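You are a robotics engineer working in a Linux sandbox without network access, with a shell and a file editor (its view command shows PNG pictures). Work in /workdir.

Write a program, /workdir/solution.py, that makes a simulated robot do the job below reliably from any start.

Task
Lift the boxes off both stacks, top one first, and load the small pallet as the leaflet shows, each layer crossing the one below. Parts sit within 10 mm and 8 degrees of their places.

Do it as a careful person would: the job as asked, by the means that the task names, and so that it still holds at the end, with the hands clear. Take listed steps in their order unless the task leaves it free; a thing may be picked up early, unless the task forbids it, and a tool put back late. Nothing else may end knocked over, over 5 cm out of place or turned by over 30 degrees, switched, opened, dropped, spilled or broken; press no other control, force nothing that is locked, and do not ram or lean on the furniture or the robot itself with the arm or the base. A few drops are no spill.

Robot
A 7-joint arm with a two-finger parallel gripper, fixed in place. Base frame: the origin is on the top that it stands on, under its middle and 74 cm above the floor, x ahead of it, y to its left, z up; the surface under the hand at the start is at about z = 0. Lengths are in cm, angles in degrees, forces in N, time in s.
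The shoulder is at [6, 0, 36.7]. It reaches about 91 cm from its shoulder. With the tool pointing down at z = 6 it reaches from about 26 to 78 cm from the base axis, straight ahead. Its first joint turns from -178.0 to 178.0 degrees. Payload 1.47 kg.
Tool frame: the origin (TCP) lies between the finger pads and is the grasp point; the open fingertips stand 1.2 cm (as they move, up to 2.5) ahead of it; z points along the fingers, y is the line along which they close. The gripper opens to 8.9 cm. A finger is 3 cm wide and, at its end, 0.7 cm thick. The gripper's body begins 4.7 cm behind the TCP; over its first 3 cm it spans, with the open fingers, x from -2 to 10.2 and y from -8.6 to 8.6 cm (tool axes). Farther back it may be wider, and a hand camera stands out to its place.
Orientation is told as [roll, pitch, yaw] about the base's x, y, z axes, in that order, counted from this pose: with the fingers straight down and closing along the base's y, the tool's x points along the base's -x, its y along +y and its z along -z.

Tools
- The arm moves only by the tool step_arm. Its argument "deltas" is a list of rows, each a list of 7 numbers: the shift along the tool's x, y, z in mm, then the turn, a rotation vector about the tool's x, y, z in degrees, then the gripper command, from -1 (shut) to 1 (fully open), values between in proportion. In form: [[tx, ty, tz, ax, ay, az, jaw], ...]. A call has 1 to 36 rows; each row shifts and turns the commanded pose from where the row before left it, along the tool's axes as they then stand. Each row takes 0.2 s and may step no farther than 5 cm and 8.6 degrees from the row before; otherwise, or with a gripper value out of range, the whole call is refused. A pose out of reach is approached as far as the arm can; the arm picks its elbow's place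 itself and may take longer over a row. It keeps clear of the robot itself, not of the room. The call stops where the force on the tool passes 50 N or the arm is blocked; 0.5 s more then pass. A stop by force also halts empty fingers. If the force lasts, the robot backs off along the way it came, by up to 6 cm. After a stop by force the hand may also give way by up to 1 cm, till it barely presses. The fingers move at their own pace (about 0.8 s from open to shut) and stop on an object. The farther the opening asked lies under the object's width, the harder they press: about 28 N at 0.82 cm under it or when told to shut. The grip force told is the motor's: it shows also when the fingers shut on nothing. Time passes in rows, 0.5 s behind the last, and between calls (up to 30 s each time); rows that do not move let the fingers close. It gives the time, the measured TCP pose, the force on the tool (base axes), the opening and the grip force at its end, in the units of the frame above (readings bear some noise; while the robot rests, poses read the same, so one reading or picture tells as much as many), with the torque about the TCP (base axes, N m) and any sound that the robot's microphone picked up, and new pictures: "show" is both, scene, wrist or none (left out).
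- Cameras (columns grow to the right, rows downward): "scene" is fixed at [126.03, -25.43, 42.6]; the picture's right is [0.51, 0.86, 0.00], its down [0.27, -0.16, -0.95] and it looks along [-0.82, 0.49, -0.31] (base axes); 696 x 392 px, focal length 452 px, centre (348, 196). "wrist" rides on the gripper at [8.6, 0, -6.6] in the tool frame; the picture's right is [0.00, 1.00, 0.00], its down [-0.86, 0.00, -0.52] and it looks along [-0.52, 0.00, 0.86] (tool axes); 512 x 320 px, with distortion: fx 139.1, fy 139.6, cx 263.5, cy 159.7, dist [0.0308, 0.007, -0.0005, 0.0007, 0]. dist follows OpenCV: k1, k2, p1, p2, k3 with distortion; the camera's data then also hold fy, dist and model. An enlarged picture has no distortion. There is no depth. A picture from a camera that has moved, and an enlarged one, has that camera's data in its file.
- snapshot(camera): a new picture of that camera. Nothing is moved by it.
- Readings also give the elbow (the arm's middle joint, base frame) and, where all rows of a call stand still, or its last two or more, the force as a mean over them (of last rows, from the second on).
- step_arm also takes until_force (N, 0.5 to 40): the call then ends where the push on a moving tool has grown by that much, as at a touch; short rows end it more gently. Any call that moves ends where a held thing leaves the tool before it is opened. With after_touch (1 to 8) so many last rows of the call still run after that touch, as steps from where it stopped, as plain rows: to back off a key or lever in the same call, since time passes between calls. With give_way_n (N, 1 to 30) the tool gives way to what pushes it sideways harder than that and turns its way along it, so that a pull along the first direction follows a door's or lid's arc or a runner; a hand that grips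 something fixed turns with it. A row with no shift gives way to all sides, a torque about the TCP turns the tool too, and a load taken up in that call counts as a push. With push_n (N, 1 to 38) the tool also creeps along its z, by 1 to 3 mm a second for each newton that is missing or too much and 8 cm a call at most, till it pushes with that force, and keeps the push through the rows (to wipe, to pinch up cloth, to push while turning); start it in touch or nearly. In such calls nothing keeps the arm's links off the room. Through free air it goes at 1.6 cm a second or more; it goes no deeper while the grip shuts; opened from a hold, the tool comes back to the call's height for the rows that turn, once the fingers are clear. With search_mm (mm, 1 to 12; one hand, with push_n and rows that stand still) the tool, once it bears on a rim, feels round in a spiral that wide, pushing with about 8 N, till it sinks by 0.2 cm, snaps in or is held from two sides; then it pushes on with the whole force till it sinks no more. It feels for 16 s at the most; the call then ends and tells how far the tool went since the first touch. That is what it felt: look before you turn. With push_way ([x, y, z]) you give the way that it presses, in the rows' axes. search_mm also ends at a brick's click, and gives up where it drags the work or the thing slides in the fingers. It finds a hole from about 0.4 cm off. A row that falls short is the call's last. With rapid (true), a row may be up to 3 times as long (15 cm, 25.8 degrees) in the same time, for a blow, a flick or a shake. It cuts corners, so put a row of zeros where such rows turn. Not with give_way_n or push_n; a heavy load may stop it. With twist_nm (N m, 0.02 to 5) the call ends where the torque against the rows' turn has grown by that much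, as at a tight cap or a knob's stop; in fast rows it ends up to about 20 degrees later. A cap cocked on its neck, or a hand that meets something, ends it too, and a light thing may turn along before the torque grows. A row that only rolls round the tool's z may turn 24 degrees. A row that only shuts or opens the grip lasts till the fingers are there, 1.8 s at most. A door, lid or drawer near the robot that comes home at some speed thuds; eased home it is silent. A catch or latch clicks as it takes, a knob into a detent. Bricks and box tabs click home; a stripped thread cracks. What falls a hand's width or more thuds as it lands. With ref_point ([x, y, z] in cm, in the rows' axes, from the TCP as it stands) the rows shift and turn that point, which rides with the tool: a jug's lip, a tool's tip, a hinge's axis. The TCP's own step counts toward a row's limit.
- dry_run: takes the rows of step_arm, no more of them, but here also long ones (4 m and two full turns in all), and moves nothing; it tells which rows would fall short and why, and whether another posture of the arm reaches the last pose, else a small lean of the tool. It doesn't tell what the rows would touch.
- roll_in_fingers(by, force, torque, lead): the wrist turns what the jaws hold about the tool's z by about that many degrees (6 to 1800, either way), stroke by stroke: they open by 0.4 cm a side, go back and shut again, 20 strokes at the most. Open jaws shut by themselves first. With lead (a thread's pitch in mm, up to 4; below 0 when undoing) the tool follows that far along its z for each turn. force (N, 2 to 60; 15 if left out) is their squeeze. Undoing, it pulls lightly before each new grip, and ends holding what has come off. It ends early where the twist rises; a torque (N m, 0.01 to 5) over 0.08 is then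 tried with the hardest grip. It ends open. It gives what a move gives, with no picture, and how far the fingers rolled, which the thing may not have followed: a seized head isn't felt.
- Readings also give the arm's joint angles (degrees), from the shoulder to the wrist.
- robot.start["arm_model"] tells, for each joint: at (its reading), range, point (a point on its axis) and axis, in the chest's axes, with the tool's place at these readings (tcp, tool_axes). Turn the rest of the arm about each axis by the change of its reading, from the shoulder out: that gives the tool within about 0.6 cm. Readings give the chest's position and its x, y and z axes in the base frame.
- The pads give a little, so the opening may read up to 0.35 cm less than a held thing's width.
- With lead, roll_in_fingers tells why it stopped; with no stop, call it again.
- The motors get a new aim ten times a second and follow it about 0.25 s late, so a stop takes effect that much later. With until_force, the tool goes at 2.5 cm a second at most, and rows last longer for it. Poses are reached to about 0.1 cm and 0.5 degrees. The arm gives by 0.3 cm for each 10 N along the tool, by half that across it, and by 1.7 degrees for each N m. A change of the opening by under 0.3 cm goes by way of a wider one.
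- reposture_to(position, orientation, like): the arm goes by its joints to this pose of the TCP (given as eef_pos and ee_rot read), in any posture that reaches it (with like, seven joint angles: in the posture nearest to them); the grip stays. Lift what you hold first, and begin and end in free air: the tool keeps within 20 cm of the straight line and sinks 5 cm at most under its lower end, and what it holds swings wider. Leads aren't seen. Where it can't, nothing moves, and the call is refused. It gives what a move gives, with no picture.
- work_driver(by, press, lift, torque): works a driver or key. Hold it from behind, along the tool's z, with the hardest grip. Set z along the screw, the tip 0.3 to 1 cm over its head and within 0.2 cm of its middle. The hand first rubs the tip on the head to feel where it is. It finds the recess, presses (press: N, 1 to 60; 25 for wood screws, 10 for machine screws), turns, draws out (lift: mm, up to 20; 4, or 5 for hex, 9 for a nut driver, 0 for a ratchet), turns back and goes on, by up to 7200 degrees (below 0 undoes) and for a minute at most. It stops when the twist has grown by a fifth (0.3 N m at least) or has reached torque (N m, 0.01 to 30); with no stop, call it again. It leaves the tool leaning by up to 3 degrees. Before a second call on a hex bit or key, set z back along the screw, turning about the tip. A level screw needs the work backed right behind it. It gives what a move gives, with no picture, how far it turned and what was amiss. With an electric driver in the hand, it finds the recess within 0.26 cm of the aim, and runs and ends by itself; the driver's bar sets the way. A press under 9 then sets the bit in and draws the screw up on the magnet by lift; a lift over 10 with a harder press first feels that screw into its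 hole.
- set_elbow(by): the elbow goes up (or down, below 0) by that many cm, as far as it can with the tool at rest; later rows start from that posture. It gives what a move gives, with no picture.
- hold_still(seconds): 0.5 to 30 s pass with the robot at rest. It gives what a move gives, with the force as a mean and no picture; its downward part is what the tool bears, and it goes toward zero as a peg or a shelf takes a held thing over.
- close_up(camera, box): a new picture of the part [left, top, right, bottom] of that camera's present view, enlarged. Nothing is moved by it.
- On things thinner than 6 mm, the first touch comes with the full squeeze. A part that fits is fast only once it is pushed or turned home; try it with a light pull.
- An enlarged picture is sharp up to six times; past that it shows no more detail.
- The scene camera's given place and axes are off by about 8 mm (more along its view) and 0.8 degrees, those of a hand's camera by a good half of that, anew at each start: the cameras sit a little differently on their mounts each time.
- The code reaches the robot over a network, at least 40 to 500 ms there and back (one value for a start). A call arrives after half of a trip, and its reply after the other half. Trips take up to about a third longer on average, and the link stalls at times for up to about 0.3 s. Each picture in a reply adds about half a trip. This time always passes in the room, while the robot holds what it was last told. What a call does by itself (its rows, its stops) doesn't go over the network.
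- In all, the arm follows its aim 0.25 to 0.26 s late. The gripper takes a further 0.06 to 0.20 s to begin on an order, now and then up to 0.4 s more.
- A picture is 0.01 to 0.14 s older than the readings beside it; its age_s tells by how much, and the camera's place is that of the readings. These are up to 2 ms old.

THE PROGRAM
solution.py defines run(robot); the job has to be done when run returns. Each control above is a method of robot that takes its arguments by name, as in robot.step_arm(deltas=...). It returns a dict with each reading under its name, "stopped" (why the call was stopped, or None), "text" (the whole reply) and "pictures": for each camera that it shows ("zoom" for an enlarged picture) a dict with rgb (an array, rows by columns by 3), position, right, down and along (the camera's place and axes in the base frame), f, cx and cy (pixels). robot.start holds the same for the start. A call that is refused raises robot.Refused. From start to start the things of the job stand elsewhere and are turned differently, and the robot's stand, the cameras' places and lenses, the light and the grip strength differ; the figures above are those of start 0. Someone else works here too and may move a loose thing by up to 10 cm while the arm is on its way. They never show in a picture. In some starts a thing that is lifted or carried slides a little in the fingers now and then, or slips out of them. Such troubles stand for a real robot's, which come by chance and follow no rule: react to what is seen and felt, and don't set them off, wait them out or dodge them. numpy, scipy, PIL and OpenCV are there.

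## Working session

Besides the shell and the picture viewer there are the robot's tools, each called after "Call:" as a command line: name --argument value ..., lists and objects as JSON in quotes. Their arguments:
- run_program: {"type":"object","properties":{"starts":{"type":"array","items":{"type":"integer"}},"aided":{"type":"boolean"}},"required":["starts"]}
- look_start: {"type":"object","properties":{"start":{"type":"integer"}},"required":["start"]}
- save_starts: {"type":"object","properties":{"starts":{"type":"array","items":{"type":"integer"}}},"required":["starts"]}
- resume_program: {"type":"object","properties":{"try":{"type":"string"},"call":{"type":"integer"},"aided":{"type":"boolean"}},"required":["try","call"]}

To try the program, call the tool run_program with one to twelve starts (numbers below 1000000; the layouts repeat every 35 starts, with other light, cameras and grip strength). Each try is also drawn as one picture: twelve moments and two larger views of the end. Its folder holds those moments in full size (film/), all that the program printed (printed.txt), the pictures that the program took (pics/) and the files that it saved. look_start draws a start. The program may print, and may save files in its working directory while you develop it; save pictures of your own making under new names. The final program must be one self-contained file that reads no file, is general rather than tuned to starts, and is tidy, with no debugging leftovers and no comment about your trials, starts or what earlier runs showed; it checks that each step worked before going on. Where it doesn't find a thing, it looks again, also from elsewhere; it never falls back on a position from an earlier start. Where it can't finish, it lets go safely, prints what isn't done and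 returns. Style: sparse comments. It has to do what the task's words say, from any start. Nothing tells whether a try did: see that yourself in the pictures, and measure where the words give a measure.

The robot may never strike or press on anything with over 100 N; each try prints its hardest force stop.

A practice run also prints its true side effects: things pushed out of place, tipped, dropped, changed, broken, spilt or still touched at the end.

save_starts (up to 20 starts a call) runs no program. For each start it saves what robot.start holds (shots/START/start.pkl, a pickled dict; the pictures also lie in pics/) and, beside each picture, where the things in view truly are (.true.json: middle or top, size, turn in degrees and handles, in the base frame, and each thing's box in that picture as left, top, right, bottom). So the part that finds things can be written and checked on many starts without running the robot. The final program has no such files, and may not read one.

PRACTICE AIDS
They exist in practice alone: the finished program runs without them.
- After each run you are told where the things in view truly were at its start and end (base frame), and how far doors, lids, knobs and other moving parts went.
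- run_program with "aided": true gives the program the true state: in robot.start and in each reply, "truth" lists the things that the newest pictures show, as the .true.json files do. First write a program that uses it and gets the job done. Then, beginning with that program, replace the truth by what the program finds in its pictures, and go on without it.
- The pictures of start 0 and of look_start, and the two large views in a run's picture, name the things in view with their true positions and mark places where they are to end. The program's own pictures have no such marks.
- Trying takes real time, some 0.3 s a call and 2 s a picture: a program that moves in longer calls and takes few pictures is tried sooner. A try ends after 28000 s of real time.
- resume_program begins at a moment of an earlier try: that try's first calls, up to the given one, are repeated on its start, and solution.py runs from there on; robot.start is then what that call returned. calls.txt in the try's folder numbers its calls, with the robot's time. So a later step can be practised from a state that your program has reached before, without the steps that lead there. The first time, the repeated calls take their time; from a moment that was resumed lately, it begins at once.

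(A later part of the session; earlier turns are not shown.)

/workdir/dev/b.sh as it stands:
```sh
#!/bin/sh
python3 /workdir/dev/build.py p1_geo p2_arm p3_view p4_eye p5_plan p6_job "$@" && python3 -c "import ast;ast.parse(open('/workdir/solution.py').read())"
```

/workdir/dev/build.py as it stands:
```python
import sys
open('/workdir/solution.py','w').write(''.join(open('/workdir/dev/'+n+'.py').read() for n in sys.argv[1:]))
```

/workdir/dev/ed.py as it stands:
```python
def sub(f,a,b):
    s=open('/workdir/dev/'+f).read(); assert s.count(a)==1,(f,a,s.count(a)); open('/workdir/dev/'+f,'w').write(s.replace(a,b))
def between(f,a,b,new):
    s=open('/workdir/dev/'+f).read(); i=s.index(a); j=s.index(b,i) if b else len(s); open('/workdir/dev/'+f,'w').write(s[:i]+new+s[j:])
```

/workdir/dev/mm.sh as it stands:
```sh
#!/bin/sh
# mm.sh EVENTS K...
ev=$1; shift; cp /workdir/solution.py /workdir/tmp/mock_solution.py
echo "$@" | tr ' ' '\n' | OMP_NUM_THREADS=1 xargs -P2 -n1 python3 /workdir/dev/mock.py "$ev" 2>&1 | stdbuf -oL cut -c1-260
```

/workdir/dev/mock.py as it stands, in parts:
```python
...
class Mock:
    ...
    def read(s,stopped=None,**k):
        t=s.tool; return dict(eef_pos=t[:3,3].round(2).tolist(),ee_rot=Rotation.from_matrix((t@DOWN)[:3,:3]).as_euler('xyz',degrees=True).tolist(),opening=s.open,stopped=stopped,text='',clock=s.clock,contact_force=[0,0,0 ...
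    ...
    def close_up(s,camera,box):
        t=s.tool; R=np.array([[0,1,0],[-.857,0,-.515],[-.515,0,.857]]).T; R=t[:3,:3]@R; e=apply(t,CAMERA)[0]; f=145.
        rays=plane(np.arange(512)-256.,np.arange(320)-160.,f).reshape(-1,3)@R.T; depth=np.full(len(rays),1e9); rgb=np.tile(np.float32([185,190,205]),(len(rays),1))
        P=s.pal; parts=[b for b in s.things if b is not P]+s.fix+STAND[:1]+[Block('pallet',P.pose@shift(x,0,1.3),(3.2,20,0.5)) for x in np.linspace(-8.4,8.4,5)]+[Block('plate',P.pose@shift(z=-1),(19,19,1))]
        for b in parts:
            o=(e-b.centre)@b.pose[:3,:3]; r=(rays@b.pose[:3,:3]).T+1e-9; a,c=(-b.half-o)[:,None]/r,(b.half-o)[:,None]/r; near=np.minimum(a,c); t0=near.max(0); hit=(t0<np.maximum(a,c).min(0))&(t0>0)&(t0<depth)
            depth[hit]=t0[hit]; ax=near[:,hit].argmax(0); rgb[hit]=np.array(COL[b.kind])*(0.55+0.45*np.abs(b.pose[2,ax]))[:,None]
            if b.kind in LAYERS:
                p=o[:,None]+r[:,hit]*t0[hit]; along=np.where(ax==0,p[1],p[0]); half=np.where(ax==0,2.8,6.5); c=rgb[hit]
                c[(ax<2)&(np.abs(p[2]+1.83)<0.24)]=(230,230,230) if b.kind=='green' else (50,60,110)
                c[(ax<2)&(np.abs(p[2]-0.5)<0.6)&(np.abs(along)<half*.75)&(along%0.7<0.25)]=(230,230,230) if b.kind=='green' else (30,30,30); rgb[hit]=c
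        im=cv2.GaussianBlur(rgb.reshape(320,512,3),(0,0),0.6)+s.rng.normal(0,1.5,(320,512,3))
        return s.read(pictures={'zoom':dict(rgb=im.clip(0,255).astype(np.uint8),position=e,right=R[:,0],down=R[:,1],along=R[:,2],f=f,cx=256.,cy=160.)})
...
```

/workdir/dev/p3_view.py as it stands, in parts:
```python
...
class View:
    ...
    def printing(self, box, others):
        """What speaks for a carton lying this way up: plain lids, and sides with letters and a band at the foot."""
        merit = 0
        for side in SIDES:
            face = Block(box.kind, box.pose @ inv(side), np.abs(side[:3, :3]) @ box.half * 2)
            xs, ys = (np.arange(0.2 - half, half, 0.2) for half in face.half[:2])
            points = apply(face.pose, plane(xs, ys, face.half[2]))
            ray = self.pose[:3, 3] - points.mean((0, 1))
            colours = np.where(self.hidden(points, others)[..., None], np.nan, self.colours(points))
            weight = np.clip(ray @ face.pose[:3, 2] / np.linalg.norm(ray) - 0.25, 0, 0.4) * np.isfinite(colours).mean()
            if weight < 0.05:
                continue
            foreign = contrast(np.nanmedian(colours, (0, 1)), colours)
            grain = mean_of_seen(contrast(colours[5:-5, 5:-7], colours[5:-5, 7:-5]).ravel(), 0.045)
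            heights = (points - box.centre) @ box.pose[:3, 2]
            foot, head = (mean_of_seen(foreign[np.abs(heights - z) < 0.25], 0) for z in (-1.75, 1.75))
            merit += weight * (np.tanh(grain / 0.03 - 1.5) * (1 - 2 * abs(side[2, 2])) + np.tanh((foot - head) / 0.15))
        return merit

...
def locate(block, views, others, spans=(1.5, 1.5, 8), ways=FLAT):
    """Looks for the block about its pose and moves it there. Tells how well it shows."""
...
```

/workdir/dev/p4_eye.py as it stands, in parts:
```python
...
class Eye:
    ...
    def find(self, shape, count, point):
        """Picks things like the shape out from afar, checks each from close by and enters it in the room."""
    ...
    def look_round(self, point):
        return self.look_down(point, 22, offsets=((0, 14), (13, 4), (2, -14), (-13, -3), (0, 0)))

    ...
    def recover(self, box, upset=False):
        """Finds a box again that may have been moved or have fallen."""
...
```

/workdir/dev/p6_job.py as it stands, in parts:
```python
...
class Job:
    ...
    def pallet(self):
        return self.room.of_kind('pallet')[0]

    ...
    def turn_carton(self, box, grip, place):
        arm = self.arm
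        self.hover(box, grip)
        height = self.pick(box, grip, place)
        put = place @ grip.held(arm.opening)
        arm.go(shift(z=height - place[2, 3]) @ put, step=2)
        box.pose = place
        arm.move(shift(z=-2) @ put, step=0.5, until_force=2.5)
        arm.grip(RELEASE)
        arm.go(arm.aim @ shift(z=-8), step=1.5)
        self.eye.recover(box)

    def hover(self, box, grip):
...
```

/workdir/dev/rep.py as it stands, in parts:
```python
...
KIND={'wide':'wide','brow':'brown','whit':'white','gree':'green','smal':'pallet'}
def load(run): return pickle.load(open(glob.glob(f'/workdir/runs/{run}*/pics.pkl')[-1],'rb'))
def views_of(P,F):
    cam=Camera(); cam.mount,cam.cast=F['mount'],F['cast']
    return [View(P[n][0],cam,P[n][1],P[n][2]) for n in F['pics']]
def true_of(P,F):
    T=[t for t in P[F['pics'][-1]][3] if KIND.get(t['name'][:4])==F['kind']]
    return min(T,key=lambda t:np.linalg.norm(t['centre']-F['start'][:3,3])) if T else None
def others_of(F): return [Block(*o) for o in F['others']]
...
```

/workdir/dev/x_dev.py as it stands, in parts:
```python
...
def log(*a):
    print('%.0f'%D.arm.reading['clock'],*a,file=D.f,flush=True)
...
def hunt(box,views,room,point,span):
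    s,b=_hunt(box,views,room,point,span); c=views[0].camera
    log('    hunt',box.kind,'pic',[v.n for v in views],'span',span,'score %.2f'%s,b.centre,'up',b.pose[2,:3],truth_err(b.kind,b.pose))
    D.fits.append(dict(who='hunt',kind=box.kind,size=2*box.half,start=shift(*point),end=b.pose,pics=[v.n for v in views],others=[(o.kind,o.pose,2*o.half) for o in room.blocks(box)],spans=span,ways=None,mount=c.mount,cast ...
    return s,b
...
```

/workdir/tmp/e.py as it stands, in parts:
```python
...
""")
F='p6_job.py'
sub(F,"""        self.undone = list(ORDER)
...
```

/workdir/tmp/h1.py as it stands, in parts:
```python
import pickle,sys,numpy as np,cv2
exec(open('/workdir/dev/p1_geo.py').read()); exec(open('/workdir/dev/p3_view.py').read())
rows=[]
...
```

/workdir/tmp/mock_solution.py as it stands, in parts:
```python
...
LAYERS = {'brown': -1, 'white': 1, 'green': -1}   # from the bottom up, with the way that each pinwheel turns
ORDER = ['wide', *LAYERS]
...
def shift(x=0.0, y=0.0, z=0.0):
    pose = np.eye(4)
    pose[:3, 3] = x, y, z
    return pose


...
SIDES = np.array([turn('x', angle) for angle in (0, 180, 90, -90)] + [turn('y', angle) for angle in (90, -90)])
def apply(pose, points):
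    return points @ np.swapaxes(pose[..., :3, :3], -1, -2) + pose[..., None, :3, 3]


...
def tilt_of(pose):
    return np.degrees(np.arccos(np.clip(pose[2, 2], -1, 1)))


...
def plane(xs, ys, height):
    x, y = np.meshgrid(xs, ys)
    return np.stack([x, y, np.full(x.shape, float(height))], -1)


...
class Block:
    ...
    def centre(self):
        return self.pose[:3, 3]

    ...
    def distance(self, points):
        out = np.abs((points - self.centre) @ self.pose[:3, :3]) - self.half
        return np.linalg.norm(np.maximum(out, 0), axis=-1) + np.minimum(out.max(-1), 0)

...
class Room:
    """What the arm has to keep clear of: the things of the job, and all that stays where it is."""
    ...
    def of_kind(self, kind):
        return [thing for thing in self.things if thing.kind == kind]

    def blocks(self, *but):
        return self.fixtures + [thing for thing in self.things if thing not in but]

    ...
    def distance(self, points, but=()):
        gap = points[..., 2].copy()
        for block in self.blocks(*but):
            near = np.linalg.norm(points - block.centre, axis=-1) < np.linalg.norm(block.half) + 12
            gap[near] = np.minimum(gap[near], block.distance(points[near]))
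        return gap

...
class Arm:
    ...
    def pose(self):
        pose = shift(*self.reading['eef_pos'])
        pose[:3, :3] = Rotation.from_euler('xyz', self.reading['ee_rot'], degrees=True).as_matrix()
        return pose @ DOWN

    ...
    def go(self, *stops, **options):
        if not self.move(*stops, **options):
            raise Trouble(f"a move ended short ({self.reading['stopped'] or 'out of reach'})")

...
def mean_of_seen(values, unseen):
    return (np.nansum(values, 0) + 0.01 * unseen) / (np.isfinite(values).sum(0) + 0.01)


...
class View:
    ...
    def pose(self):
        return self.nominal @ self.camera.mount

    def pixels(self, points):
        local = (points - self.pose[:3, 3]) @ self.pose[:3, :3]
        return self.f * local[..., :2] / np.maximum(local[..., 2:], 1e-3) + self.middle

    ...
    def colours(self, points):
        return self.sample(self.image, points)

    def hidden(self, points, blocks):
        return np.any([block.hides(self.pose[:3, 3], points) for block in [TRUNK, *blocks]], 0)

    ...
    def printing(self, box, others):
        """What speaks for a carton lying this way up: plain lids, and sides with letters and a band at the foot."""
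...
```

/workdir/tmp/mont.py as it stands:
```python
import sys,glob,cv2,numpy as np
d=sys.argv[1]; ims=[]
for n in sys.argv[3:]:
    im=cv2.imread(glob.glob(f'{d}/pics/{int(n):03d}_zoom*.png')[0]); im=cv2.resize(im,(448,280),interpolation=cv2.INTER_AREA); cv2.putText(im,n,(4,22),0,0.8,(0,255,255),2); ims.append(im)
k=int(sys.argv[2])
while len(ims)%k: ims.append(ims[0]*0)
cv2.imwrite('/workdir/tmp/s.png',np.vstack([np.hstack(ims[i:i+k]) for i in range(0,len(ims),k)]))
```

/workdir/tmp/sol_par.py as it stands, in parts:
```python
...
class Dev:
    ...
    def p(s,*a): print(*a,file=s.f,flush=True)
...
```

```bash
cd /workdir; python3 - <<'E'
import glob,re
n=0;ns=0
for f in sorted(glob.glob('runs/*/log.txt')):
    r=f.split('/')[1]
    if int(r[:3])<19: continue
    L=open(f).read().splitlines(); n+=1; any_=0
    for i,l in enumerate(L):
        if '!!' in l and ('left the tool' in l or 'not in the hand' in l):
            any_=1
            prev=[x for x in L[:i] if ' carry_carton ' in x or 'turn_carton' in x or 'carry_wide' in x][-1]
            nxt=[x for x in L[i:] if ' hunt ' in x or 'confirm<check' in x][:1]
            pos=re.findall(r'\[[^\]]*\] o ',l)
            t=prev.split()[0]
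            print(r,' '.join(prev.split()[1:3]),'dt',int(l.split()[0])-int(t),re.sub(r'\s+',' ',prev[prev.find('['):prev.find(' q ')]),'at',pos[-1][:-3] if pos else '', '=>',re.sub(r'\s+',' ',nxt[0][nxt[0].find('score'):] if 'hunt' in nxt[0] else nxt[0][nxt[0].find('sup'):][:8]+nxt[0][-12:]) if nxt else '')
    ns+=any_
print(n,ns)
E
```

```text
021_start140 carry_carton green dt 15 [82.66 10.66 2.4 ] o0 R-14 p-15 -> [58.84 15.06] at [ [82.56, 10.41, 25.89] => sup 0.209.5 tilt 0/0
021_start150 carry_carton brown dt 13 [65.42 25.82 12. ] o-1.8 R0 p-0 -> [35.58 5.36] at [49.81, 14.37, 21.3] => sup 0.12.1 tilt 0/90
021_start151 carry_carton white dt 13 [ 29.94 -10.55 7.2 ] o-1.8 R0 p15 -> [ 40.91 -35.18] at [ [28.94, -10.96, 25.71] => sup 0.710.0 tilt 0/0
021_start151 carry_carton green dt 12 [25.82 -2.13 2.4 ] o3 R0 p15 -> [ 40.87 -21.32] at [ [29.12, -0.58, 15.97] => sup 0.870.1 tilt 0/0
023_start154 carry_carton green dt 14 [67.69 11.09 2.4 ] o-1.8 R0 p-0 -> [45.08 9.91] at [ [68.71, 9.25, 30.32] => sup 0.970.3 tilt 0/0
023_start157 carry_carton green dt 12 [85.85 -3.57 2.4 ] o0 R0 p30 -> [34.67 35.97] at [ [84.58, -2.89, 25.75] => sup 0.970.1 tilt 0/0
023_start157 carry_carton green dt 13 [34.73 35.95 2.4 ] o1.8 R0 p-0 -> [45.18 8.99] at [ [33.44, 36.9, 30.14] => sup 0.980.4 tilt 0/0
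024_start160 carry_carton green dt 14 [30.15 0.33 2.4 ] o1.8 R0 p-15 -> [31.01 25.31] at [ [29.06, 0.41, 17.26] => sup 0.910.1 tilt 0/0
024_start166 carry_carton brown dt 13 [ 20.04 -21.37 12. ] o1.8 R0 p-15 -> [39.93 -4.05] at [ [18.75, -20.9, 21.18] => sup 0.970.4 tilt 0/0
026_start176 carry_carton green dt 13 [ 56.08 -22.35 2.4 ] o0 R0 p-0 -> [ 38.76 -24.88] at [ [56.54, -22.64, 21.73] => sup 0.970.0 tilt 0/0
026_start176 carry_carton green dt 13 [ 53.47 -40.38 2.4 ] o0 R0 p-0 -> [ 38.76 -24.88] at [ [53.58, -40.23, 15.75] => sup 0.980.1 tilt 0/0
026_start176 carry_carton green dt 13 [ 57.27 -22.18 2.4 ] o-1.8 R0 p-0 -> [ 28.96 -21.17] at [ [58.81, -23.39, 20.01] => sup 0.980.3 tilt 0/0
026_start176 carry_carton green dt 19 [ 2.8 -37.81 2.4 ] o1.8 R0 p-0 -> [ 35.06 -34.68] at [24.22, -34.95, 30.79] => sup 0.243.0 tilt 0/0
026_start197 carry_carton green dt 14 [86.1 15.64 2.4 ] o-4.5 R-23 p-15 -> [20.94 43.51] at [ [83.55, 10.65, 24.67] => sup 0.980.4 tilt 0/0
026_start197 carry_carton green dt 14 [86.72 14.7 2.4 ] o-3 R-32 p-0 -> [25.2 41.8] at [ [86.58, 11.52, 34.87] => sup 0.990.4 tilt 0/0
028_start241 carry_carton white dt 11 [25.29 66.95 7.2 ] o0 R0 p-0 -> [34.79 29.01] at [ [25.1, 66.97, 26.02] => sup 0.990.1 tilt 0/0
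028_start262 carry_carton white dt 16 [85.85 -3.74 7.2 ] o0 R0 p30 -> [45.23 14.87] at [ [84.71, -3.01, 20.75] => sup 0.980.6 tilt 0/0
028_start262 carry_carton green dt 21 [25.24 19.85 2.4 ] o1.8 R0 p-0 -> [45.22 8.77] at [28.71, 44.91, 16.93] => sup 0.01.8 tilt 0/90
029_start262 carry_carton white dt 19 [28.2 47.68 2.4 ] o1.8 R0 p-0 -> [55.02 18.57] at [46.01, 26.56, 26.24] => sup 0.056.5 tilt 0/0
029_start262 carry_carton green dt 14 [78.22 0.33 2.4 ] o0 R0 p15 -> [48.92 18.57] at [ [78.04, 0.62, 20.04] => sup 0.980.4 tilt 0/0
033_start351 carry_carton brown dt 13 [ 11.97 -38.64 12. ] o0 R0 p-0 -> [ 25.22 -31.09] at [24.13, -31.54, 23.18] => score 0.81 [ 18.04 -35.54 3.02] up [-0. 0.03 1. ] err 0.16 [-0.16 -0.04 0.02] yaw 1.3 tilt 1/15
033_start353 turn_carton dt 10  at [ [44.42, -22.44, 20.37] => score 0.71 [ 46.2 -21.27 7.37] up [ 0.95 -0.05 0.29] err 1.43 [0.8 1.03 0.57] yaw 4.7 tilt 73/55
033_start353 carry_carton white dt 12 [ 10.11 -29.63 7.2 ] o0 R0 p-0 -> [ 29.01 -34.89] at [ [10.04, -29.38, 21.1] => score 0.93 [ 9.65 -29.9 7.41] up [-0.01 -0.01 1. ] err 0.24 [0.05 0.1 0.21] yaw -0.0 tilt 1/0
75 14
```

```bash
cd /workdir; ls runs/033_start352/pics | head -3; cat dev/t_face.py | head -30; cat dev/rep.py | head -30; python3 tmp/mont.py runs/033_start352 3 39 40 41 42 43 126
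```

```text
000_scene.json
000_scene.png
000_wrist.json
exec(open('/workdir/dev/rep.py').read().split("if __name__")[0])
H=pickle.load(open('/workdir/tmp/H.pkl','rb')); eye=Eye.__new__(Eye); rng=np.random.default_rng(0)
part=int(sys.argv[1]); cases={'same':(0,0,0),'same1':(0,0,1),'down':(0,1,0),'along':(1,0,1)}; R={c:[] for c in cases}
for name,n,kind,true,mount,cast,(p,tool,op) in H[part::int(sys.argv[2])]:
    cam=Camera(); cam.mount,cam.cast=mount,cast; v=View(p,cam,tool,op); eye.look=lambda:v
    for c,(ax,dz,first) in cases.items():
        off=rng.normal(0,0.12,3)*(1,0,1)+(ax*rng.choice([-1,1])*rng.uniform(1,5.5),0,dz*rng.uniform(0.8,2.6))
        exp=true@shift(*off)
        try: got=eye.face(kind,exp,LID,first)
        except TypeError: got=eye.face(kind,exp,LID)
        used=exp if got is None or steps_needed(got,exp,0.35,2.5)<1 else got
        e=(inv(true)@used)[:3,3]; R[c].append((abs(e[0]),abs(e[2]),tilt_of(used)))
        if len(sys.argv)>3 and c in sys.argv[3] and (abs(e[0])>0.6 or abs(e[2])>0.8 or tilt_of(used)>5): print(c,name,n,kind,off,e,tilt_of(used).round(),got is None,apply(inv(tool),true[None,:3,3])[0])
for c,r in R.items():
    r=np.array(r); print(c,len(r),'x>0.5: %d x>1: %d z>0.8: %d tilt>5: %d'%((r[:,0]>.5).sum(),(r[:,0]>1).sum(),(r[:,1]>.8).sum(),(r[:,2]>5).sum()),np.percentile(r,(50,90),axis=0).ravel())
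import pickle,sys,glob,time
for n in ('p1_geo','p2_arm','p3_view','p4_eye','p5_plan','p6_job'): exec(open(f'/workdir/dev/{n}.py').read())
np.set_printoptions(precision=2,suppress=True,linewidth=200)
sys.path.insert(0,'/workdir/dev'); from sheet import sheet
KIND={'wide':'wide','brow':'brown','whit':'white','gree':'green','smal':'pallet'}
def load(run): return pickle.load(open(glob.glob(f'/workdir/runs/{run}*/pics.pkl')[-1],'rb'))
def views_of(P,F):
    cam=Camera(); cam.mount,cam.cast=F['mount'],F['cast']
    return [View(P[n][0],cam,P[n][1],P[n][2]) for n in F['pics']]
def true_of(P,F):
    T=[t for t in P[F['pics'][-1]][3] if KIND.get(t['name'][:4])==F['kind']]
    return min(T,key=lambda t:np.linalg.norm(t['centre']-F['start'][:3,3])) if T else None
def others_of(F): return [Block(*o) for o in F['others']]
def draw(view,blocks,S=1.25,edges=None,text='',raw=None,truth=()):
    im=cv2.resize(np.nan_to_num(view.image[...,::-1],nan=90).astype(np.uint8) if raw is None else np.ascontiguousarray(raw[...,::-1]),None,fx=S,fy=S,interpolation=cv2.INTER_CUBIC)
    for bs,col in((truth,(0,255,0)),(blocks,(0,0,255))):
      for b in bs:
        for p in view.pixels(apply(b.pose,rim(b,0.5)[0])): cv2.circle(im,tuple(np.clip((p+.5)*S,-99,9999).astype(int)),1,col,-1)
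    if edges:
      for b in blocks:
        for p in view.edges(b,edges,[])[1]: cv2.circle(im,tuple(((p+.5)*S).astype(int)),2,(255,0,0),-1)
    cv2.putText(im,text,(4,int(310*S)),0,0.6,(0,255,255),2)
    return im
if __name__=='__main__':
    P,FF=load(sys.argv[1]); ims=[]
    for n in map(int,sys.argv[2:]):
        Fs=[F for F in FF if F['pics']==[n]]
        if not Fs:
            ims.append(cv2.resize(np.ascontiguousarray(P[n][0]['rgb'][...,::-1]),None,fx=1.25,fy=1.25)); continue
        F=Fs[0]; v=views_of(P,F)[0]Traceback (most recent call last):
  File "/workdir/tmp/mont.py", line 4, in <module>
    im=cv2.imread(glob.glob(f'{d}/pics/{int(n):03d}_zoom*.png')[0]); im=cv2.resize(im,(448,280),interpolation=cv2.INTER_AREA); cv2.putText(im,n,(4,22),0,0.8,(0,255,255),2); ims.append(im)
                  ~~~~~~~~~~~~~~~~~~~~~~~~~~~~~~~~~~~~~~~~~~~~~^^^
IndexError: list index out of range
```

View /workdir/tmp/s.png

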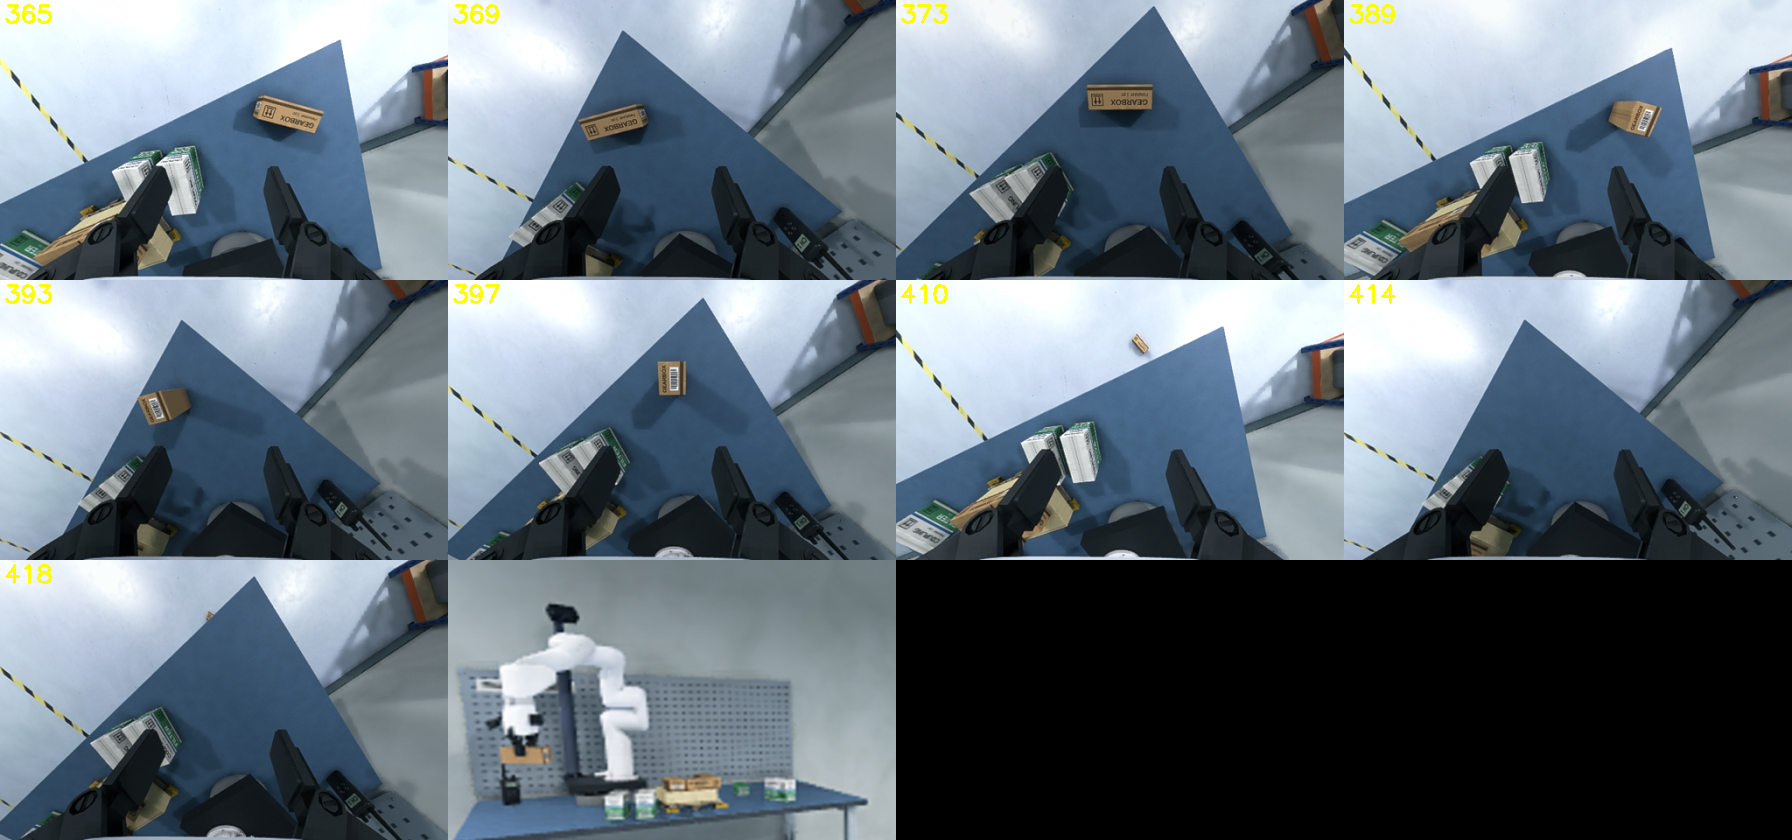

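```bash
cd /workdir; cat > dev/t_up.py <<'E'
exec(open('/workdir/dev/rep.py').read().split("if __name__")[0])
P,FF=load(sys.argv[1]); ims=[]
for F in FF:
    if F['who']=='hunt' and F['spans']==4 and F['sup']>0.6:
        vs=views_of(P,F); b=Block(F['kind'],F['end']); o=others_of(F); t=true_of(P,F)
        print(F['kind'],F['pics'],t['tilt'],[np.round([v.printing(Block(b.kind,b.pose@s),o) for v in vs],3) for s in SIDES[:2]])
        row=[]
        for v in vs:
            c=v.pixels(b.centre[None])[0].astype(int); im=np.pad(np.nan_to_num(v.image),((80,80),(80,80),(0,0)))[c[1]+20:c[1]+140,c[0]+20:c[0]+140]
            row.append(cv2.resize(im[...,::-1].astype(np.uint8),(300,300),interpolation=cv2.INTER_CUBIC))
        ims.append(np.hstack((row+[row[0]*0]*5)[:5]))
cv2.imwrite('/workdir/tmp/s.png',np.vstack(ims))
E
python3 dev/t_up.py 033_start352
```

```text
brown [38, 39, 40, 41, 42] 180 [array([0.31, 0.32, 0.32, 0.26, 0.32]), array([0.31, 0.32, 0.32, 0.26, 0.32])]
white [124, 125, 126, 127] 180 [array([0.64, 0.34, 0.38, 0.34]), array([0.49, 0.34, 0.53, 0.49])]
```

View /workdir/tmp/s.png

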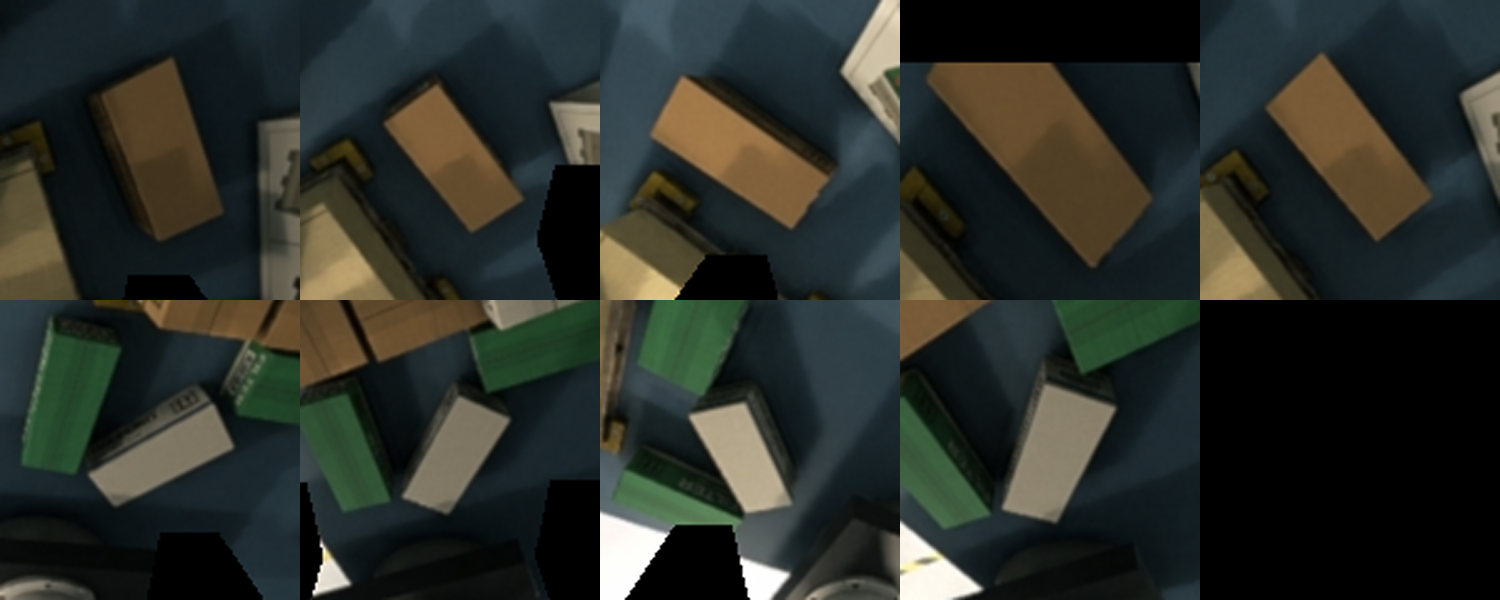

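```bash
cd /workdir; cat > dev/t_seam.py <<'E'
exec(open('/workdir/dev/rep.py').read().split("if __name__")[0])
ys=np.arange(-2.2,2.21,0.1); out=[]
for f in sorted(glob.glob('/workdir/runs/0[23]*/pics.pkl')):
    r=f.split('/')[3]
    if int(r[:3])<26: continue
    P,FF=pickle.load(open(f,'rb'))
    for F in FF:
        if F['kind'] in LAYERS and F['sup']>0.65 and (F['who']=='hunt' and F['spans']==4 or F['who']=='confirm<check'):
            b=Block(F['kind'],F['end']); T=[t for t in P[F['pics'][-1]][3] if KIND.get(t['name'][:4])==F['kind'] and np.linalg.norm(t['centre']-b.centre)<1]
            if not T or abs(b.pose[2,2])<0.9 or 30<T[0]['tilt']<150: continue
            if b.pose[2,2]<0: b.pose=b.pose@SIDES[1]
            vs=views_of(P,F); o=others_of(F); pts=apply(b.pose,plane(np.arange(-5.5,5.6,0.25),ys,2.4))
            out.append((r,F['kind'],F['who'],T[0]['tilt'],[np.where(v.hidden(pts,o)[...,None],np.nan,v.colours(pts)) for v in vs],[v.f/np.linalg.norm(v.pose[:3,3]-b.centre) for v in vs]))
pickle.dump(out,open('/workdir/tmp/seam.pkl','wb')); print(len(out),collections.Counter((o[1],o[2],o[3]>90) for o in out))
E
OMP_NUM_THREADS=1 python3 dev/t_seam.py; python3 - <<'E'
import pickle,numpy as np,warnings
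warnings.simplefilter('ignore'); np.set_printoptions(precision=0,suppress=True,linewidth=250)
O=pickle.load(open('/workdir/tmp/seam.pkl','rb'))
for k in('brown','white','green'):
  for up in(1,0):
    S=[o for o in O if o[1]==k and (o[3]<90)==up]
    if not S: continue
    pr=np.array([np.nanmedian(np.log(c.sum(-1)+10),1) for o in S for c in o[4]]); pr-=np.nanmedian(pr,1,keepdims=True)
    print(k,up,len(S),1000*np.nanmedian(pr,0)[2:-2])
E
```

```text
191 Counter({('brown', 'confirm<check', False): 126, ('green', 'confirm<check', False): 30, ('white', 'hunt', False): 12, ('green', 'hunt', False): 9, ('brown', 'hunt', False): 8, ('white', 'confirm<check', False): 4, ('brown', 'hunt', True): 1, ('white', 'hunt', True): 1})
brown 1 134 [  19.   19.   19.   20.   21.   22.   21.   20.   13.    0.  -23.  -43.  -58.  -63.  -63.  -63.  -65.  -74.  -95. -120. -133. -119.  -92.  -72.  -66.  -64.  -64.  -64.  -57.  -43.  -23.   -1.   10.   15.   16.   16.   16.   15.   14.   14.   14.]
brown 0 1 [-32. -31. -27. -26. -28. -30. -29. -25. -20. -15. -16.  -7.  -3.   0.   5.   8.   5.   0.  -1.  -7.  -3.  -6. -11. -11. -13.  -4.   7.   9.  11.  26.  35.  44.  61.  72.  85. 108. 130. 130. 143. 151. 149.]
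white 1 16 [  19.   18.   17.   16.   15.   14.   12.    9.    0.  -13.  -26.  -38.  -47.  -52.  -56.  -62.  -74.  -91. -108. -117. -119. -103.  -86.  -73.  -61.  -56.  -53.  -44.  -35.  -21.   -6.    6.   11.   14.   16.   17.   19.   20.   21.   24.   25.]
white 0 1 [ -4.  -3.  -6.  -9.  -8. -10.  -9.  -8.  -8.  -6.  -7.  -4.  -2.  -1.  -0.   0.   1.   1.   2.   1.   1.   1.   1.   1.   0.   1.   2.   2.   2.   3.   2.   1.  -0.  -0.  -1.   0.   0.   0.   0.   0.   2.]
green 1 39 [  13.   15.   16.   16.   17.   19.   19.   16.   10.   -2.  -25.  -43.  -57.  -64.  -66.  -65.  -66.  -71.  -81.  -96. -102.  -94.  -81.  -71.  -66.  -65.  -65.  -63.  -54.  -38.  -19.    0.   14.   20.   20.   18.   18.   17.   17.   17.   16.]
```

```bash
cd /workdir; python3 - <<'E'
import pickle,numpy as np,warnings
warnings.simplefilter('ignore'); np.set_printoptions(precision=3,suppress=True,linewidth=250)
O=pickle.load(open('/workdir/tmp/seam.pkl','rb'))
def f(c):
    l=np.log(c[[5,22,39]].sum(-1)+10); return np.minimum(l[0],l[2])-l[1]
def g(c):
    l=np.log(c[[5,18,22,26,39]].sum(-1)+10); return (l[0]+l[4])/2-l[1:4].mean(0)
for name,fn in(('min',f),('mean',g)):
  for k in('brown','white','green'):
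    for up in(1,0):
      S=[o for o in O if o[1]==k and (o[3]<90)==up]
      if not S: continue
      v=np.array([np.nanmedian([fn(c) for c in o[4]]) for o in S]); w=np.array([np.nanmedian(fn(c)) for o in S for c in o[4]])
      print(name,k,up,len(S),np.sort(v)[:5],np.median(v).round(3),'per view',np.sort(w)[:6],np.nanmax(w).round(3))
E
```

```text
min brown 1 134 [-0.092  0.088  0.093  0.111  0.113] 0.143 per view [-0.145 -0.097 -0.071 -0.055  0.078  0.078] 0.22
min brown 0 1 [-0.015] -0.015 per view [-0.016 -0.016 -0.015 -0.014 -0.013] -0.013
min white 1 16 [0.074 0.085 0.099 0.101 0.101] 0.13 per view [0.061 0.064 0.066 0.073 0.079 0.08 ] 0.199
min white 0 1 [-0.006] -0.006 per view [-0.01  -0.009 -0.004 -0.001] -0.001
min green 1 39 [0.065 0.074 0.082 0.088 0.091] 0.106 per view [0.063 0.069 0.07  0.072 0.074 0.075] 0.134
mean brown 1 134 [0.058 0.093 0.094 0.095 0.096] 0.107 per view [-0.054  0.052  0.077  0.079  0.084  0.085] 0.233
mean brown 0 1 [-0.003] -0.003 per view [-0.006 -0.004 -0.003 -0.     0.004] 0.004
mean white 1 16 [0.084 0.085 0.092 0.097 0.098] 0.109 per view [0.066 0.066 0.067 0.068 0.077 0.082] 0.133
mean white 0 1 [-0.002] -0.002 per view [-0.005 -0.004 -0.     0.002] 0.002
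mean green 1 39 [0.071 0.08  0.089 0.09  0.091] 0.1 per view [0.069 0.073 0.077 0.079 0.08  0.081] 0.123
```

```bash
cd /workdir; cat > dev/t_seam2.py <<'E'
exec(open('/workdir/dev/rep.py').read().split("if __name__")[0])
import warnings; warnings.simplefilter('ignore')
ys=np.arange(-2.6,2.8,0.2); out=[]
for f in sorted(glob.glob('/workdir/runs/0[23]*/pics.pkl')):
    r=f.split('/')[3]
    if int(r[:3])<21: continue
    P,FF=pickle.load(open(f,'rb'))
    for F in FF:
        if F['kind']=='white' and F['sup']>0.8 and F['who'] in('confirm<inspect',):
            b=Block(F['kind'],F['end']); vs=views_of(P,F); o=others_of(F); pts=apply(b.pose,plane(np.arange(-6.3,6.5,0.2),ys,2.4))
            for v in vs:
                c=np.where(v.hidden(pts,o)[...,None],np.nan,v.colours(pts)); s=np.log(c.sum(-1)+10); d=s[[4,-5]].mean(0)-s[11:16].mean(0)
                out.append((np.nanmedian(d),mean_of_seen(np.tanh(d/0.02-2.2),0),np.nanmedian(c[[4,-5]].max(-1)),np.nanmedian(c[[4,-5]].min(-1)),int(r.split('start')[1])))
out=np.array(out); print(len(out)); print(out[np.argsort(out[:,1])][:25]); print(np.nanpercentile(out,(5,50,95),axis=0))
E
OMP_NUM_THREADS=1 python3 dev/t_seam2.py
```

```text
508
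[[ -0.    -0.97 112.31  88.92 352.  ]
 [ -0.    -0.97 120.82  95.27 352.  ]
 [  0.05   0.1  254.91 254.63 351.  ]
 [  0.09   0.29 201.29 177.28 159.  ]
 [  0.1    0.32 184.25 147.71 175.  ]
 [  0.09   0.33 197.05 192.64 350.  ]
 [  0.11   0.35 175.36 160.13 239.  ]
 [  0.09   0.35 201.96 197.08 209.  ]
 [  0.1    0.35 206.51 170.9  204.  ]
 [  0.09   0.35 184.73 171.96 157.  ]
 [  0.11   0.36 189.93 175.29 197.  ]
 [  0.12   0.46 166.51 151.22 140.  ]
 [  0.13   0.63 145.22 130.41 232.  ]
 [  0.07   0.64 254.82 254.41 351.  ]
 [  0.07   0.83 245.04 235.64 180.  ]
 [  0.07   0.83 254.81 254.08 351.  ]
 [  0.08   0.86 254.56 238.13 147.  ]
 [  0.07   0.88 241.86 232.65 180.  ]
 [  0.08   0.89 237.29 228.76 180.  ]
 [  0.08   0.89 244.73 240.98 271.  ]
 [  0.08   0.89 245.9  241.74 271.  ]
 [  0.09   0.89 220.31 205.8  203.  ]
 [  0.08   0.91 241.94 238.57 351.  ]
 [  0.08   0.92 228.8  226.49 179.  ]
 [  0.08   0.92 222.73 208.64 203.  ]]
[[  0.08   0.93 138.12 130.57 146.  ]
 [  0.11   0.99 210.73 190.95 191.  ]
 [  0.14   1.   246.14 235.14 351.65]]
```

```bash
cd /workdir/dev; python3 - <<'E'
from ed import *
sub('p3_view.py','''        """What speaks for a carton lying this way up: plain lids, and sides with letters and a band at the foot."""''',
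'''        """What speaks for a carton lying this way up.

        Its top is taped, its bottom is plain, and its sides have letters and a band at the foot.
        """''')
sub('p3_view.py','''            merit += weight * (np.tanh(grain / 0.03 - 1.5) * (1 - 2 * abs(side[2, 2])) + np.tanh((foot - head) / 0.15))
''','''            shades = np.log(np.where(colours.min(-1) < 250, colours.sum(-1) + 10, np.nan))
            tape = mean_of_seen(np.tanh((shades[[4, -5]].mean(0) - shades[11:16].mean(0)) / 0.02 - 2.2), 0)
            merit += weight * (np.tanh(grain / 0.03 - 1.5) * (1 - 2 * abs(side[2, 2])) + np.tanh((foot - head) / 0.15)
                               + 2 * min(0, side[2, 2] * tape))
''')
sub('p6_job.py','''        arm.go(arm.aim @ shift(z=-8), step=1.5)
        self.eye.recover(box)
''','''        arm.go(arm.aim @ shift(z=-8), step=1.5)
        self.eye.recover(box, upset=True)
''')
s=open('mock.py').read()
s=s.replace("c[(ax<2)&(np.abs(p[2]+1.83)<0.24)]","c[(ax==2)&(p[2]>0)&(np.abs(p[1])<1.1)]*=0.9\n                c[(ax<2)&(np.abs(p[2]+1.83)<0.24)]")
open('mock.py','w').write(s)
E
cat > x_round.py <<'E'


# DEV: oblique views of the wide box under the brown cartons
_cc=Job.carry_carton
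def carry_carton(self,box,grip,place):
    _cc(self,box,grip,place)
    if box.kind=='brown' and box.pose is not None and self.pallet.distance(box.centre*(1,1,0))<0.1:
        self.nb=getattr(self,'nb',0)+1
        if self.nb in (2,4):
            w,=self.room.of_kind('wide'); views=self.eye.look_round(w.centre)
            log('ROUND',self.nb,'%.2f'%locate(Block('wide',w.pose),views,self.room.blocks(w)))
Job.carry_carton=carry_carton
E
cat t_hunt2.py | head -30; cd ..; python3 dev/t_up.py 033_start352
```

```text
exec(open('/workdir/dev/t_hunt.py').read().split("if __name__=='__main__':\n  ims")[0])
C=[c for c in pickle.load(open('/workdir/tmp/C.pkl','rb')) if len(c[3])==2 and c[1]['kind']!='wide' and c[2]['tilt']<2 and c[1]['pics'][0]>25 and c[0] not in ('020_start140','020_start142') and np.linalg.norm(c[1]['end'][:3,3]-c[2]['centre'])<0.5]
C=C[int(sys.argv[1])::int(sys.argv[2])]
for name,F,t,pics in C:
    cam=Camera(); cam.mount,cam.cast=F['mount'],F['cast']; views=[View(p,cam,tool,op) for p,tool,op in pics]
    room=truth_room(None,F,None); eye=Eye(None,room); box=Block(F['kind'],F['start'])
    s,b=hunt(box,views,room,box.centre,26)
    room.things.append(Block(F['kind'],F['end']))
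    s2,b2=hunt(box,views,room,box.centre,26)
    print(name[4:],F['who'][8:],F['kind'],F['pics'],'%.2f err %.2f tilt %.0f | phantom %.2f'%(s,np.linalg.norm(b.centre-t['centre']),tilt_of(b.pose),s2),b2.centre.round(),flush=True)
brown [38, 39, 40, 41, 42] 180 [array([-0.07, -0.08, -0.15, -0.01, -0.13]), array([0.31, 0.32, 0.32, 0.26, 0.32])]
white [124, 125, 126, 127] 180 [array([-0.13, -0.44, -0.41, -0.44]), array([0.49, 0.34, 0.53, 0.49])]
```

```bash
cd /workdir; cat > dev/t_hunt3.py <<'E'
exec(open('/workdir/dev/rep.py').read().split("if __name__")[0])
n=0
for f in sorted(glob.glob('/workdir/runs/0[23]*/pics.pkl'))[int(sys.argv[1])::2]:
    r=f.split('/')[3]
    if int(r[:3])<28: continue
    P,FF=pickle.load(open(f,'rb'))
    for F in FF:
        if F['who']=='hunt' and F['spans']==4 and F['kind'] in LAYERS:
            T=[t for k in F['pics'] for t in P[k][3] if KIND.get(t['name'][:4])==F['kind']]
            t=min(T,key=lambda t:np.linalg.norm(t['centre']-F['end'][:3,3]))
            room=Room(); o=others_of(F); room.things=[b for b in o if b.kind in ORDER+['pallet']]; room.fixtures=[b for b in o if b not in room.things]
            s,b=hunt(Block(F['kind'],F['start']),views_of(P,F),room,F['start'][:3,3],4); n+=1
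            e=np.linalg.norm(b.centre-t['centre'])
            if abs(tilt_of(b.pose)-t['tilt'])>12 or e>0.8 or s<0.62 or b.pose[:3,2]@F['end'][:3,2]<0.9: print(r,F['kind'],F['pics'][0],'%.2f (was %.2f) err %.1f tilt %.0f was %.0f true %s'%(s,F['sup'],e,tilt_of(b.pose),tilt_of(F['end']),t['tilt']),'same up %.1f'%(b.pose[:3,2]@F['end'][:3,2]),flush=True)
print(n)
E
for i in 0 1; do OMP_NUM_THREADS=1 python3 dev/t_hunt3.py $i & done; wait
```

```text
033_start351 brown 29 0.77 (was 0.78) err 0.2 tilt 2 was 2 true 15 same up 1.0
033_start353 brown 38 0.77 (was 0.77) err 1.1 tilt 66 was 66 true 51 same up 1.0
033_start353 brown 47 0.71 (was 0.73) err 1.2 tilt 69 was 119 true 55 same up -1.0
033_start350 brown 25 0.58 (was 0.58) err 0.9 tilt 179 was 1 true 31 same up -1.0
48
033_start352 brown 38 0.93 (was 0.93) err 0.1 tilt 180 was 0 true 180 same up -1.0
033_start352 white 69 0.47 (was 0.43) err 0.4 tilt 60 was 58 true 90 same up 0.9
033_start352 white 78 0.49 (was 0.49) err 1.1 tilt 60 was 60 true 90 same up 1.0
033_start352 white 87 0.53 (was 0.53) err 2.9 tilt 61 was 63 true 90 same up 1.0
033_start352 white 99 0.53 (was 0.54) err 2.8 tilt 71 was 60 true 90 same up 0.7
033_start352 white 124 0.75 (was 0.75) err 0.3 tilt 179 was 0 true 180 same up -1.0
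58
```

```bash
cd /workdir; sh dev/b.sh x_dev x_round; cd dev; time ./mm.sh "{3:('slip',22,180),10:('slip',25,180)}" 2 13; grep -hE "turn_carton|hunt|ROUND|VERD" ../tmp/m2/log.txt | cut -c1-180
```

```text
2 203s worst 0.37 troubles 1 push 0 ['slip green at 303s -> [ 78. -17.   2.]']
Stopped: a brown box was not found. Not done: loading the brown, white, green boxes.
13 407s worst 40.11 troubles 6 push 0 ['slip brown at 119s -> [39. 12. 15.]']
134 ROUND 2 0.79
189 ROUND 4 0.60
320     hunt green pic [72, 73, 74, 75, 76] span 26 score 0.74 [ 77.59 -17.36   2.44] up [ 0.01 -0.   -1.  ] err 0.08 [ 0.03 -0.07  0.04] yaw 0.1 tilt 180/180
332     hunt green pic [77, 78, 79, 80, 81] span 4 score 0.86 [ 77.59 -17.26   2.45] up [ 0.01 -0.   -1.  ] err 0.07 [0.02 0.03 0.05] yaw 0.7 tilt 180/180
385 turn_carton 
436     hunt green pic [92, 93, 94, 95, 96] span 26 score 0.86 [ -4.01 -34.72   6.5 ] up [1. 0. 0.] err 0.01 [ 0.    0.01 -0.  ] yaw -9.0 tilt 90/90
436     hunt green pic [92, 93, 94, 95, 96] span 4 score 0.86 [ -3.98 -34.71   6.63] up [1. 0. 0.] err 0.13 [0.03 0.01 0.13] yaw -49.5 tilt 90/90
439 turn_carton 
474     hunt green pic [97, 98, 99, 100, 101] span 26 score 0.88 [ -8.03 -50.11   2.47] up [-0.01  0.01  1.  ] err 0.07 [0.   0.01 0.07] yaw 0.1 tilt 1/0
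474     hunt green pic [97, 98, 99, 100, 101] span 4 score 0.88 [ -8.   -50.12   2.43] up [ 0. -0.  1.] err 0.05 [0.03 0.01 0.03] yaw -0.1 tilt 0/0
537 VERDICT pallet [-0.    0.01] w 0.26/0 | b 0.14/0 0.37/0 0.21/0 0.17/0 | w 0.19/0 0.19/0 0.14/0 0.37/0 | g 0.12/0 0.16/0 0.19/0 0.19/0
real	6m47.467s
user	9m58.353s
sys	0m8.106s
```

```bash
cd /workdir; grep -vE "confirm<|face<|scan<| let_go|inspect" tmp/m13/log.txt | cut -c1-190 | sed -n 12,50p
```

```text
40    wide plan depth 2.6 tilt 24 skew 0 heading 90 [-66.  81.  64.  61.  -3. 144. -30.]
61       stop: force [47.19, 12.21, 8.25] goal [47.19 12.21  8.26] F [0, 0, 0] o 8.9 
65 recover 
72 find 
85 load_layer 
87 carry_carton brown [76.8 38.  12. ] o0 R0 p-30 -> [39.78 10.07] q [ 21  47  12  80 -33  27  38]
110 carry_carton brown [32.9  -2.99 12.  ] o0 R0 p-15 -> [45.02 23.93] q [-14 -14  -1 150   9  57  25]
121 !! TROUBLE the carton is not in the hand |  [45.41, 23.54, 22.59] o 0.0 F [0, 0, 0] 
123 recover 
136     hunt brown pic [28, 29, 30, 31, 32] span 26 score 0.59 [38.79 11.77 15.29] up [ 0.  0. -1.] err 0.07 [-0.01  0.04 -0.06] yaw 1.4 tilt 180/180
148     hunt brown pic [33, 34, 35, 36, 37] span 4 score 0.52 [38.65 11.67 15.54] up [ 0.03  0.11 -0.99] err 0.25 [-0.15 -0.06  0.19] yaw 1.5 tilt 174/180
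161     hunt brown pic [38, 39, 40, 41, 42] span 26 score 0.42 [37.14 15.28 19.43] up [ 1. -0. -0.] err 5.66 [-1.66  3.56  4.08] yaw 3.5 tilt 90/180
173     hunt brown pic [43, 44, 45, 46, 47] span 26 score 0.61 [38.56 11.88 15.31] up [ 0.  0. -1.] err 0.29 [-0.24  0.16 -0.04] yaw -1.4 tilt 180/180
186     hunt brown pic [48, 49, 50, 51, 52] span 4 score 0.50 [38.59 11.46 15.63] up [ 0.02  0.29 -0.96] err 0.44 [-0.21 -0.27  0.28] yaw 0.3 tilt 163/180
198     hunt brown pic [53, 54, 55, 56, 57] span 26 score 0.50 [37.56 11.04 17.94] up [-0.17 -0.78  0.61] err 2.95 [-1.25 -0.69  2.59] yaw -10.5 tilt 53/180
208     hunt brown pic [58, 59, 60, 61] span 26 score 0.61 [38.76 11.51 15.53] up [ 0.02 -0.02 -1.  ] err 0.29 [-0.04 -0.22  0.18] yaw -1.1 tilt 178/180
221     hunt brown pic [62, 63, 64, 65, 66] span 4 score 0.50 [38.54 11.59 15.9 ] up [-0.    0.29 -0.96] err 0.63 [-0.26 -0.14  0.55] yaw 0.6 tilt 163/180
221 !! TROUBLE a brown box was not found |  [36.62, 10.75, 38.5] o 8.9 F [0, 0, 0] 
226 carry_carton brown [66.9 23.6 12. ] o-1.8 R0 p-0 -> [49.33 14.39] q [ 20  40   0  78   0  62 -56]
256     carry_carton<bring wide pic [71, 72, 73, 74, 75] sup 0.61 moved [0.02 0.12 0.  ] [ 0.  0. -0.] | err 0.12 [-0.1  -0.06 -0.05] yaw 0.0 tilt 0/0
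256 ROUND 2 0.61
259 carry_carton brown [26.29 -9.61 12.  ] o-3 R0 p-15 -> [35.47 19.62] q [-31 -15   0 151   4  59  10]
271       stop: force [37.57, 22.3, 20.98] goal [37.57 22.3  12.59] F [0, 0, 0] o 5.6 
274       stop: force [36.58, 22.67, 20.97] goal [36.58 22.67 12.59] F [0, 0, 0] o 5.6 
286 !! TROUBLE the carton did not get to its place |  [30.35, -13.52, 21.01] o 8.0 F [0, 0, 0] 
288 recover 
293 look_over 
298 recover 
316     hunt brown pic [87, 88, 89, 90, 91] span 26 score 0.58 [38.78 11.77 15.49] up [-0. -0. -1.] err 0.15 [-0.02  0.04  0.14] yaw 0.3 tilt 180/180
316     hunt brown pic [87, 88, 89, 90, 91] span 4 score 0.58 [38.84 11.71 15.39] up [-0.01  0.01 -1.  ] err 0.06 [ 0.03 -0.02  0.04] yaw 0.3 tilt 179/180
328     hunt brown pic [92, 93, 94, 95, 96] span 26 score 0.53 [39.13 11.46 15.27] up [-0.   -0.01 -1.  ] err 0.42 [ 0.32 -0.26 -0.08] yaw -1.0 tilt 180/180
341     hunt brown pic [97, 98, 99, 100, 101] span 4 score 0.56 [38.86 11.81 15.52] up [-0.   -0.02 -1.  ] err 0.20 [0.06 0.09 0.17] yaw 1.1 tilt 179/180
353     hunt brown pic [102, 103, 104, 105, 106] span 26 score 0.44 [38.88 11.89 15.38] up [ 0.  0. -1.] err 0.18 [0.08 0.16 0.03] yaw 2.1 tilt 180/180
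366     hunt brown pic [107, 108, 109, 110, 111] span 26 score 0.63 [39.01 11.84 15.64] up [ 0.01 -0.   -1.  ] err 0.37 [0.21 0.11 0.29] yaw 1.1 tilt 179/180
378     hunt brown pic [112, 113, 114, 115, 116] span 4 score 0.53 [39.01 11.68 15.54] up [-0.03  0.04 -1.  ] err 0.29 [ 0.21 -0.05  0.19] yaw -0.7 tilt 177/180
386     hunt brown pic [117, 118, 119] span 26 score 0.46 [39.38  9.97 14.52] up [ 0.56 -0.13 -0.82] err 2.02 [ 0.57 -1.75 -0.83] yaw -4.4 tilt 145/180
386 !! TROUBLE a brown box was not found |  [33.27, -11.26, 32.41] o 8.9 F [0, 0, 0] 
391 carry_carton brown [26.3  -9.62 12.  ] o-3 R0 p-15 -> [35.47 19.62] q [-31 -15   0 151   4  59  10]
403       stop: force [37.57, 22.3, 20.98] goal [37.57 22.3  12.59] F [0, 0, 0] o 5.6 
```

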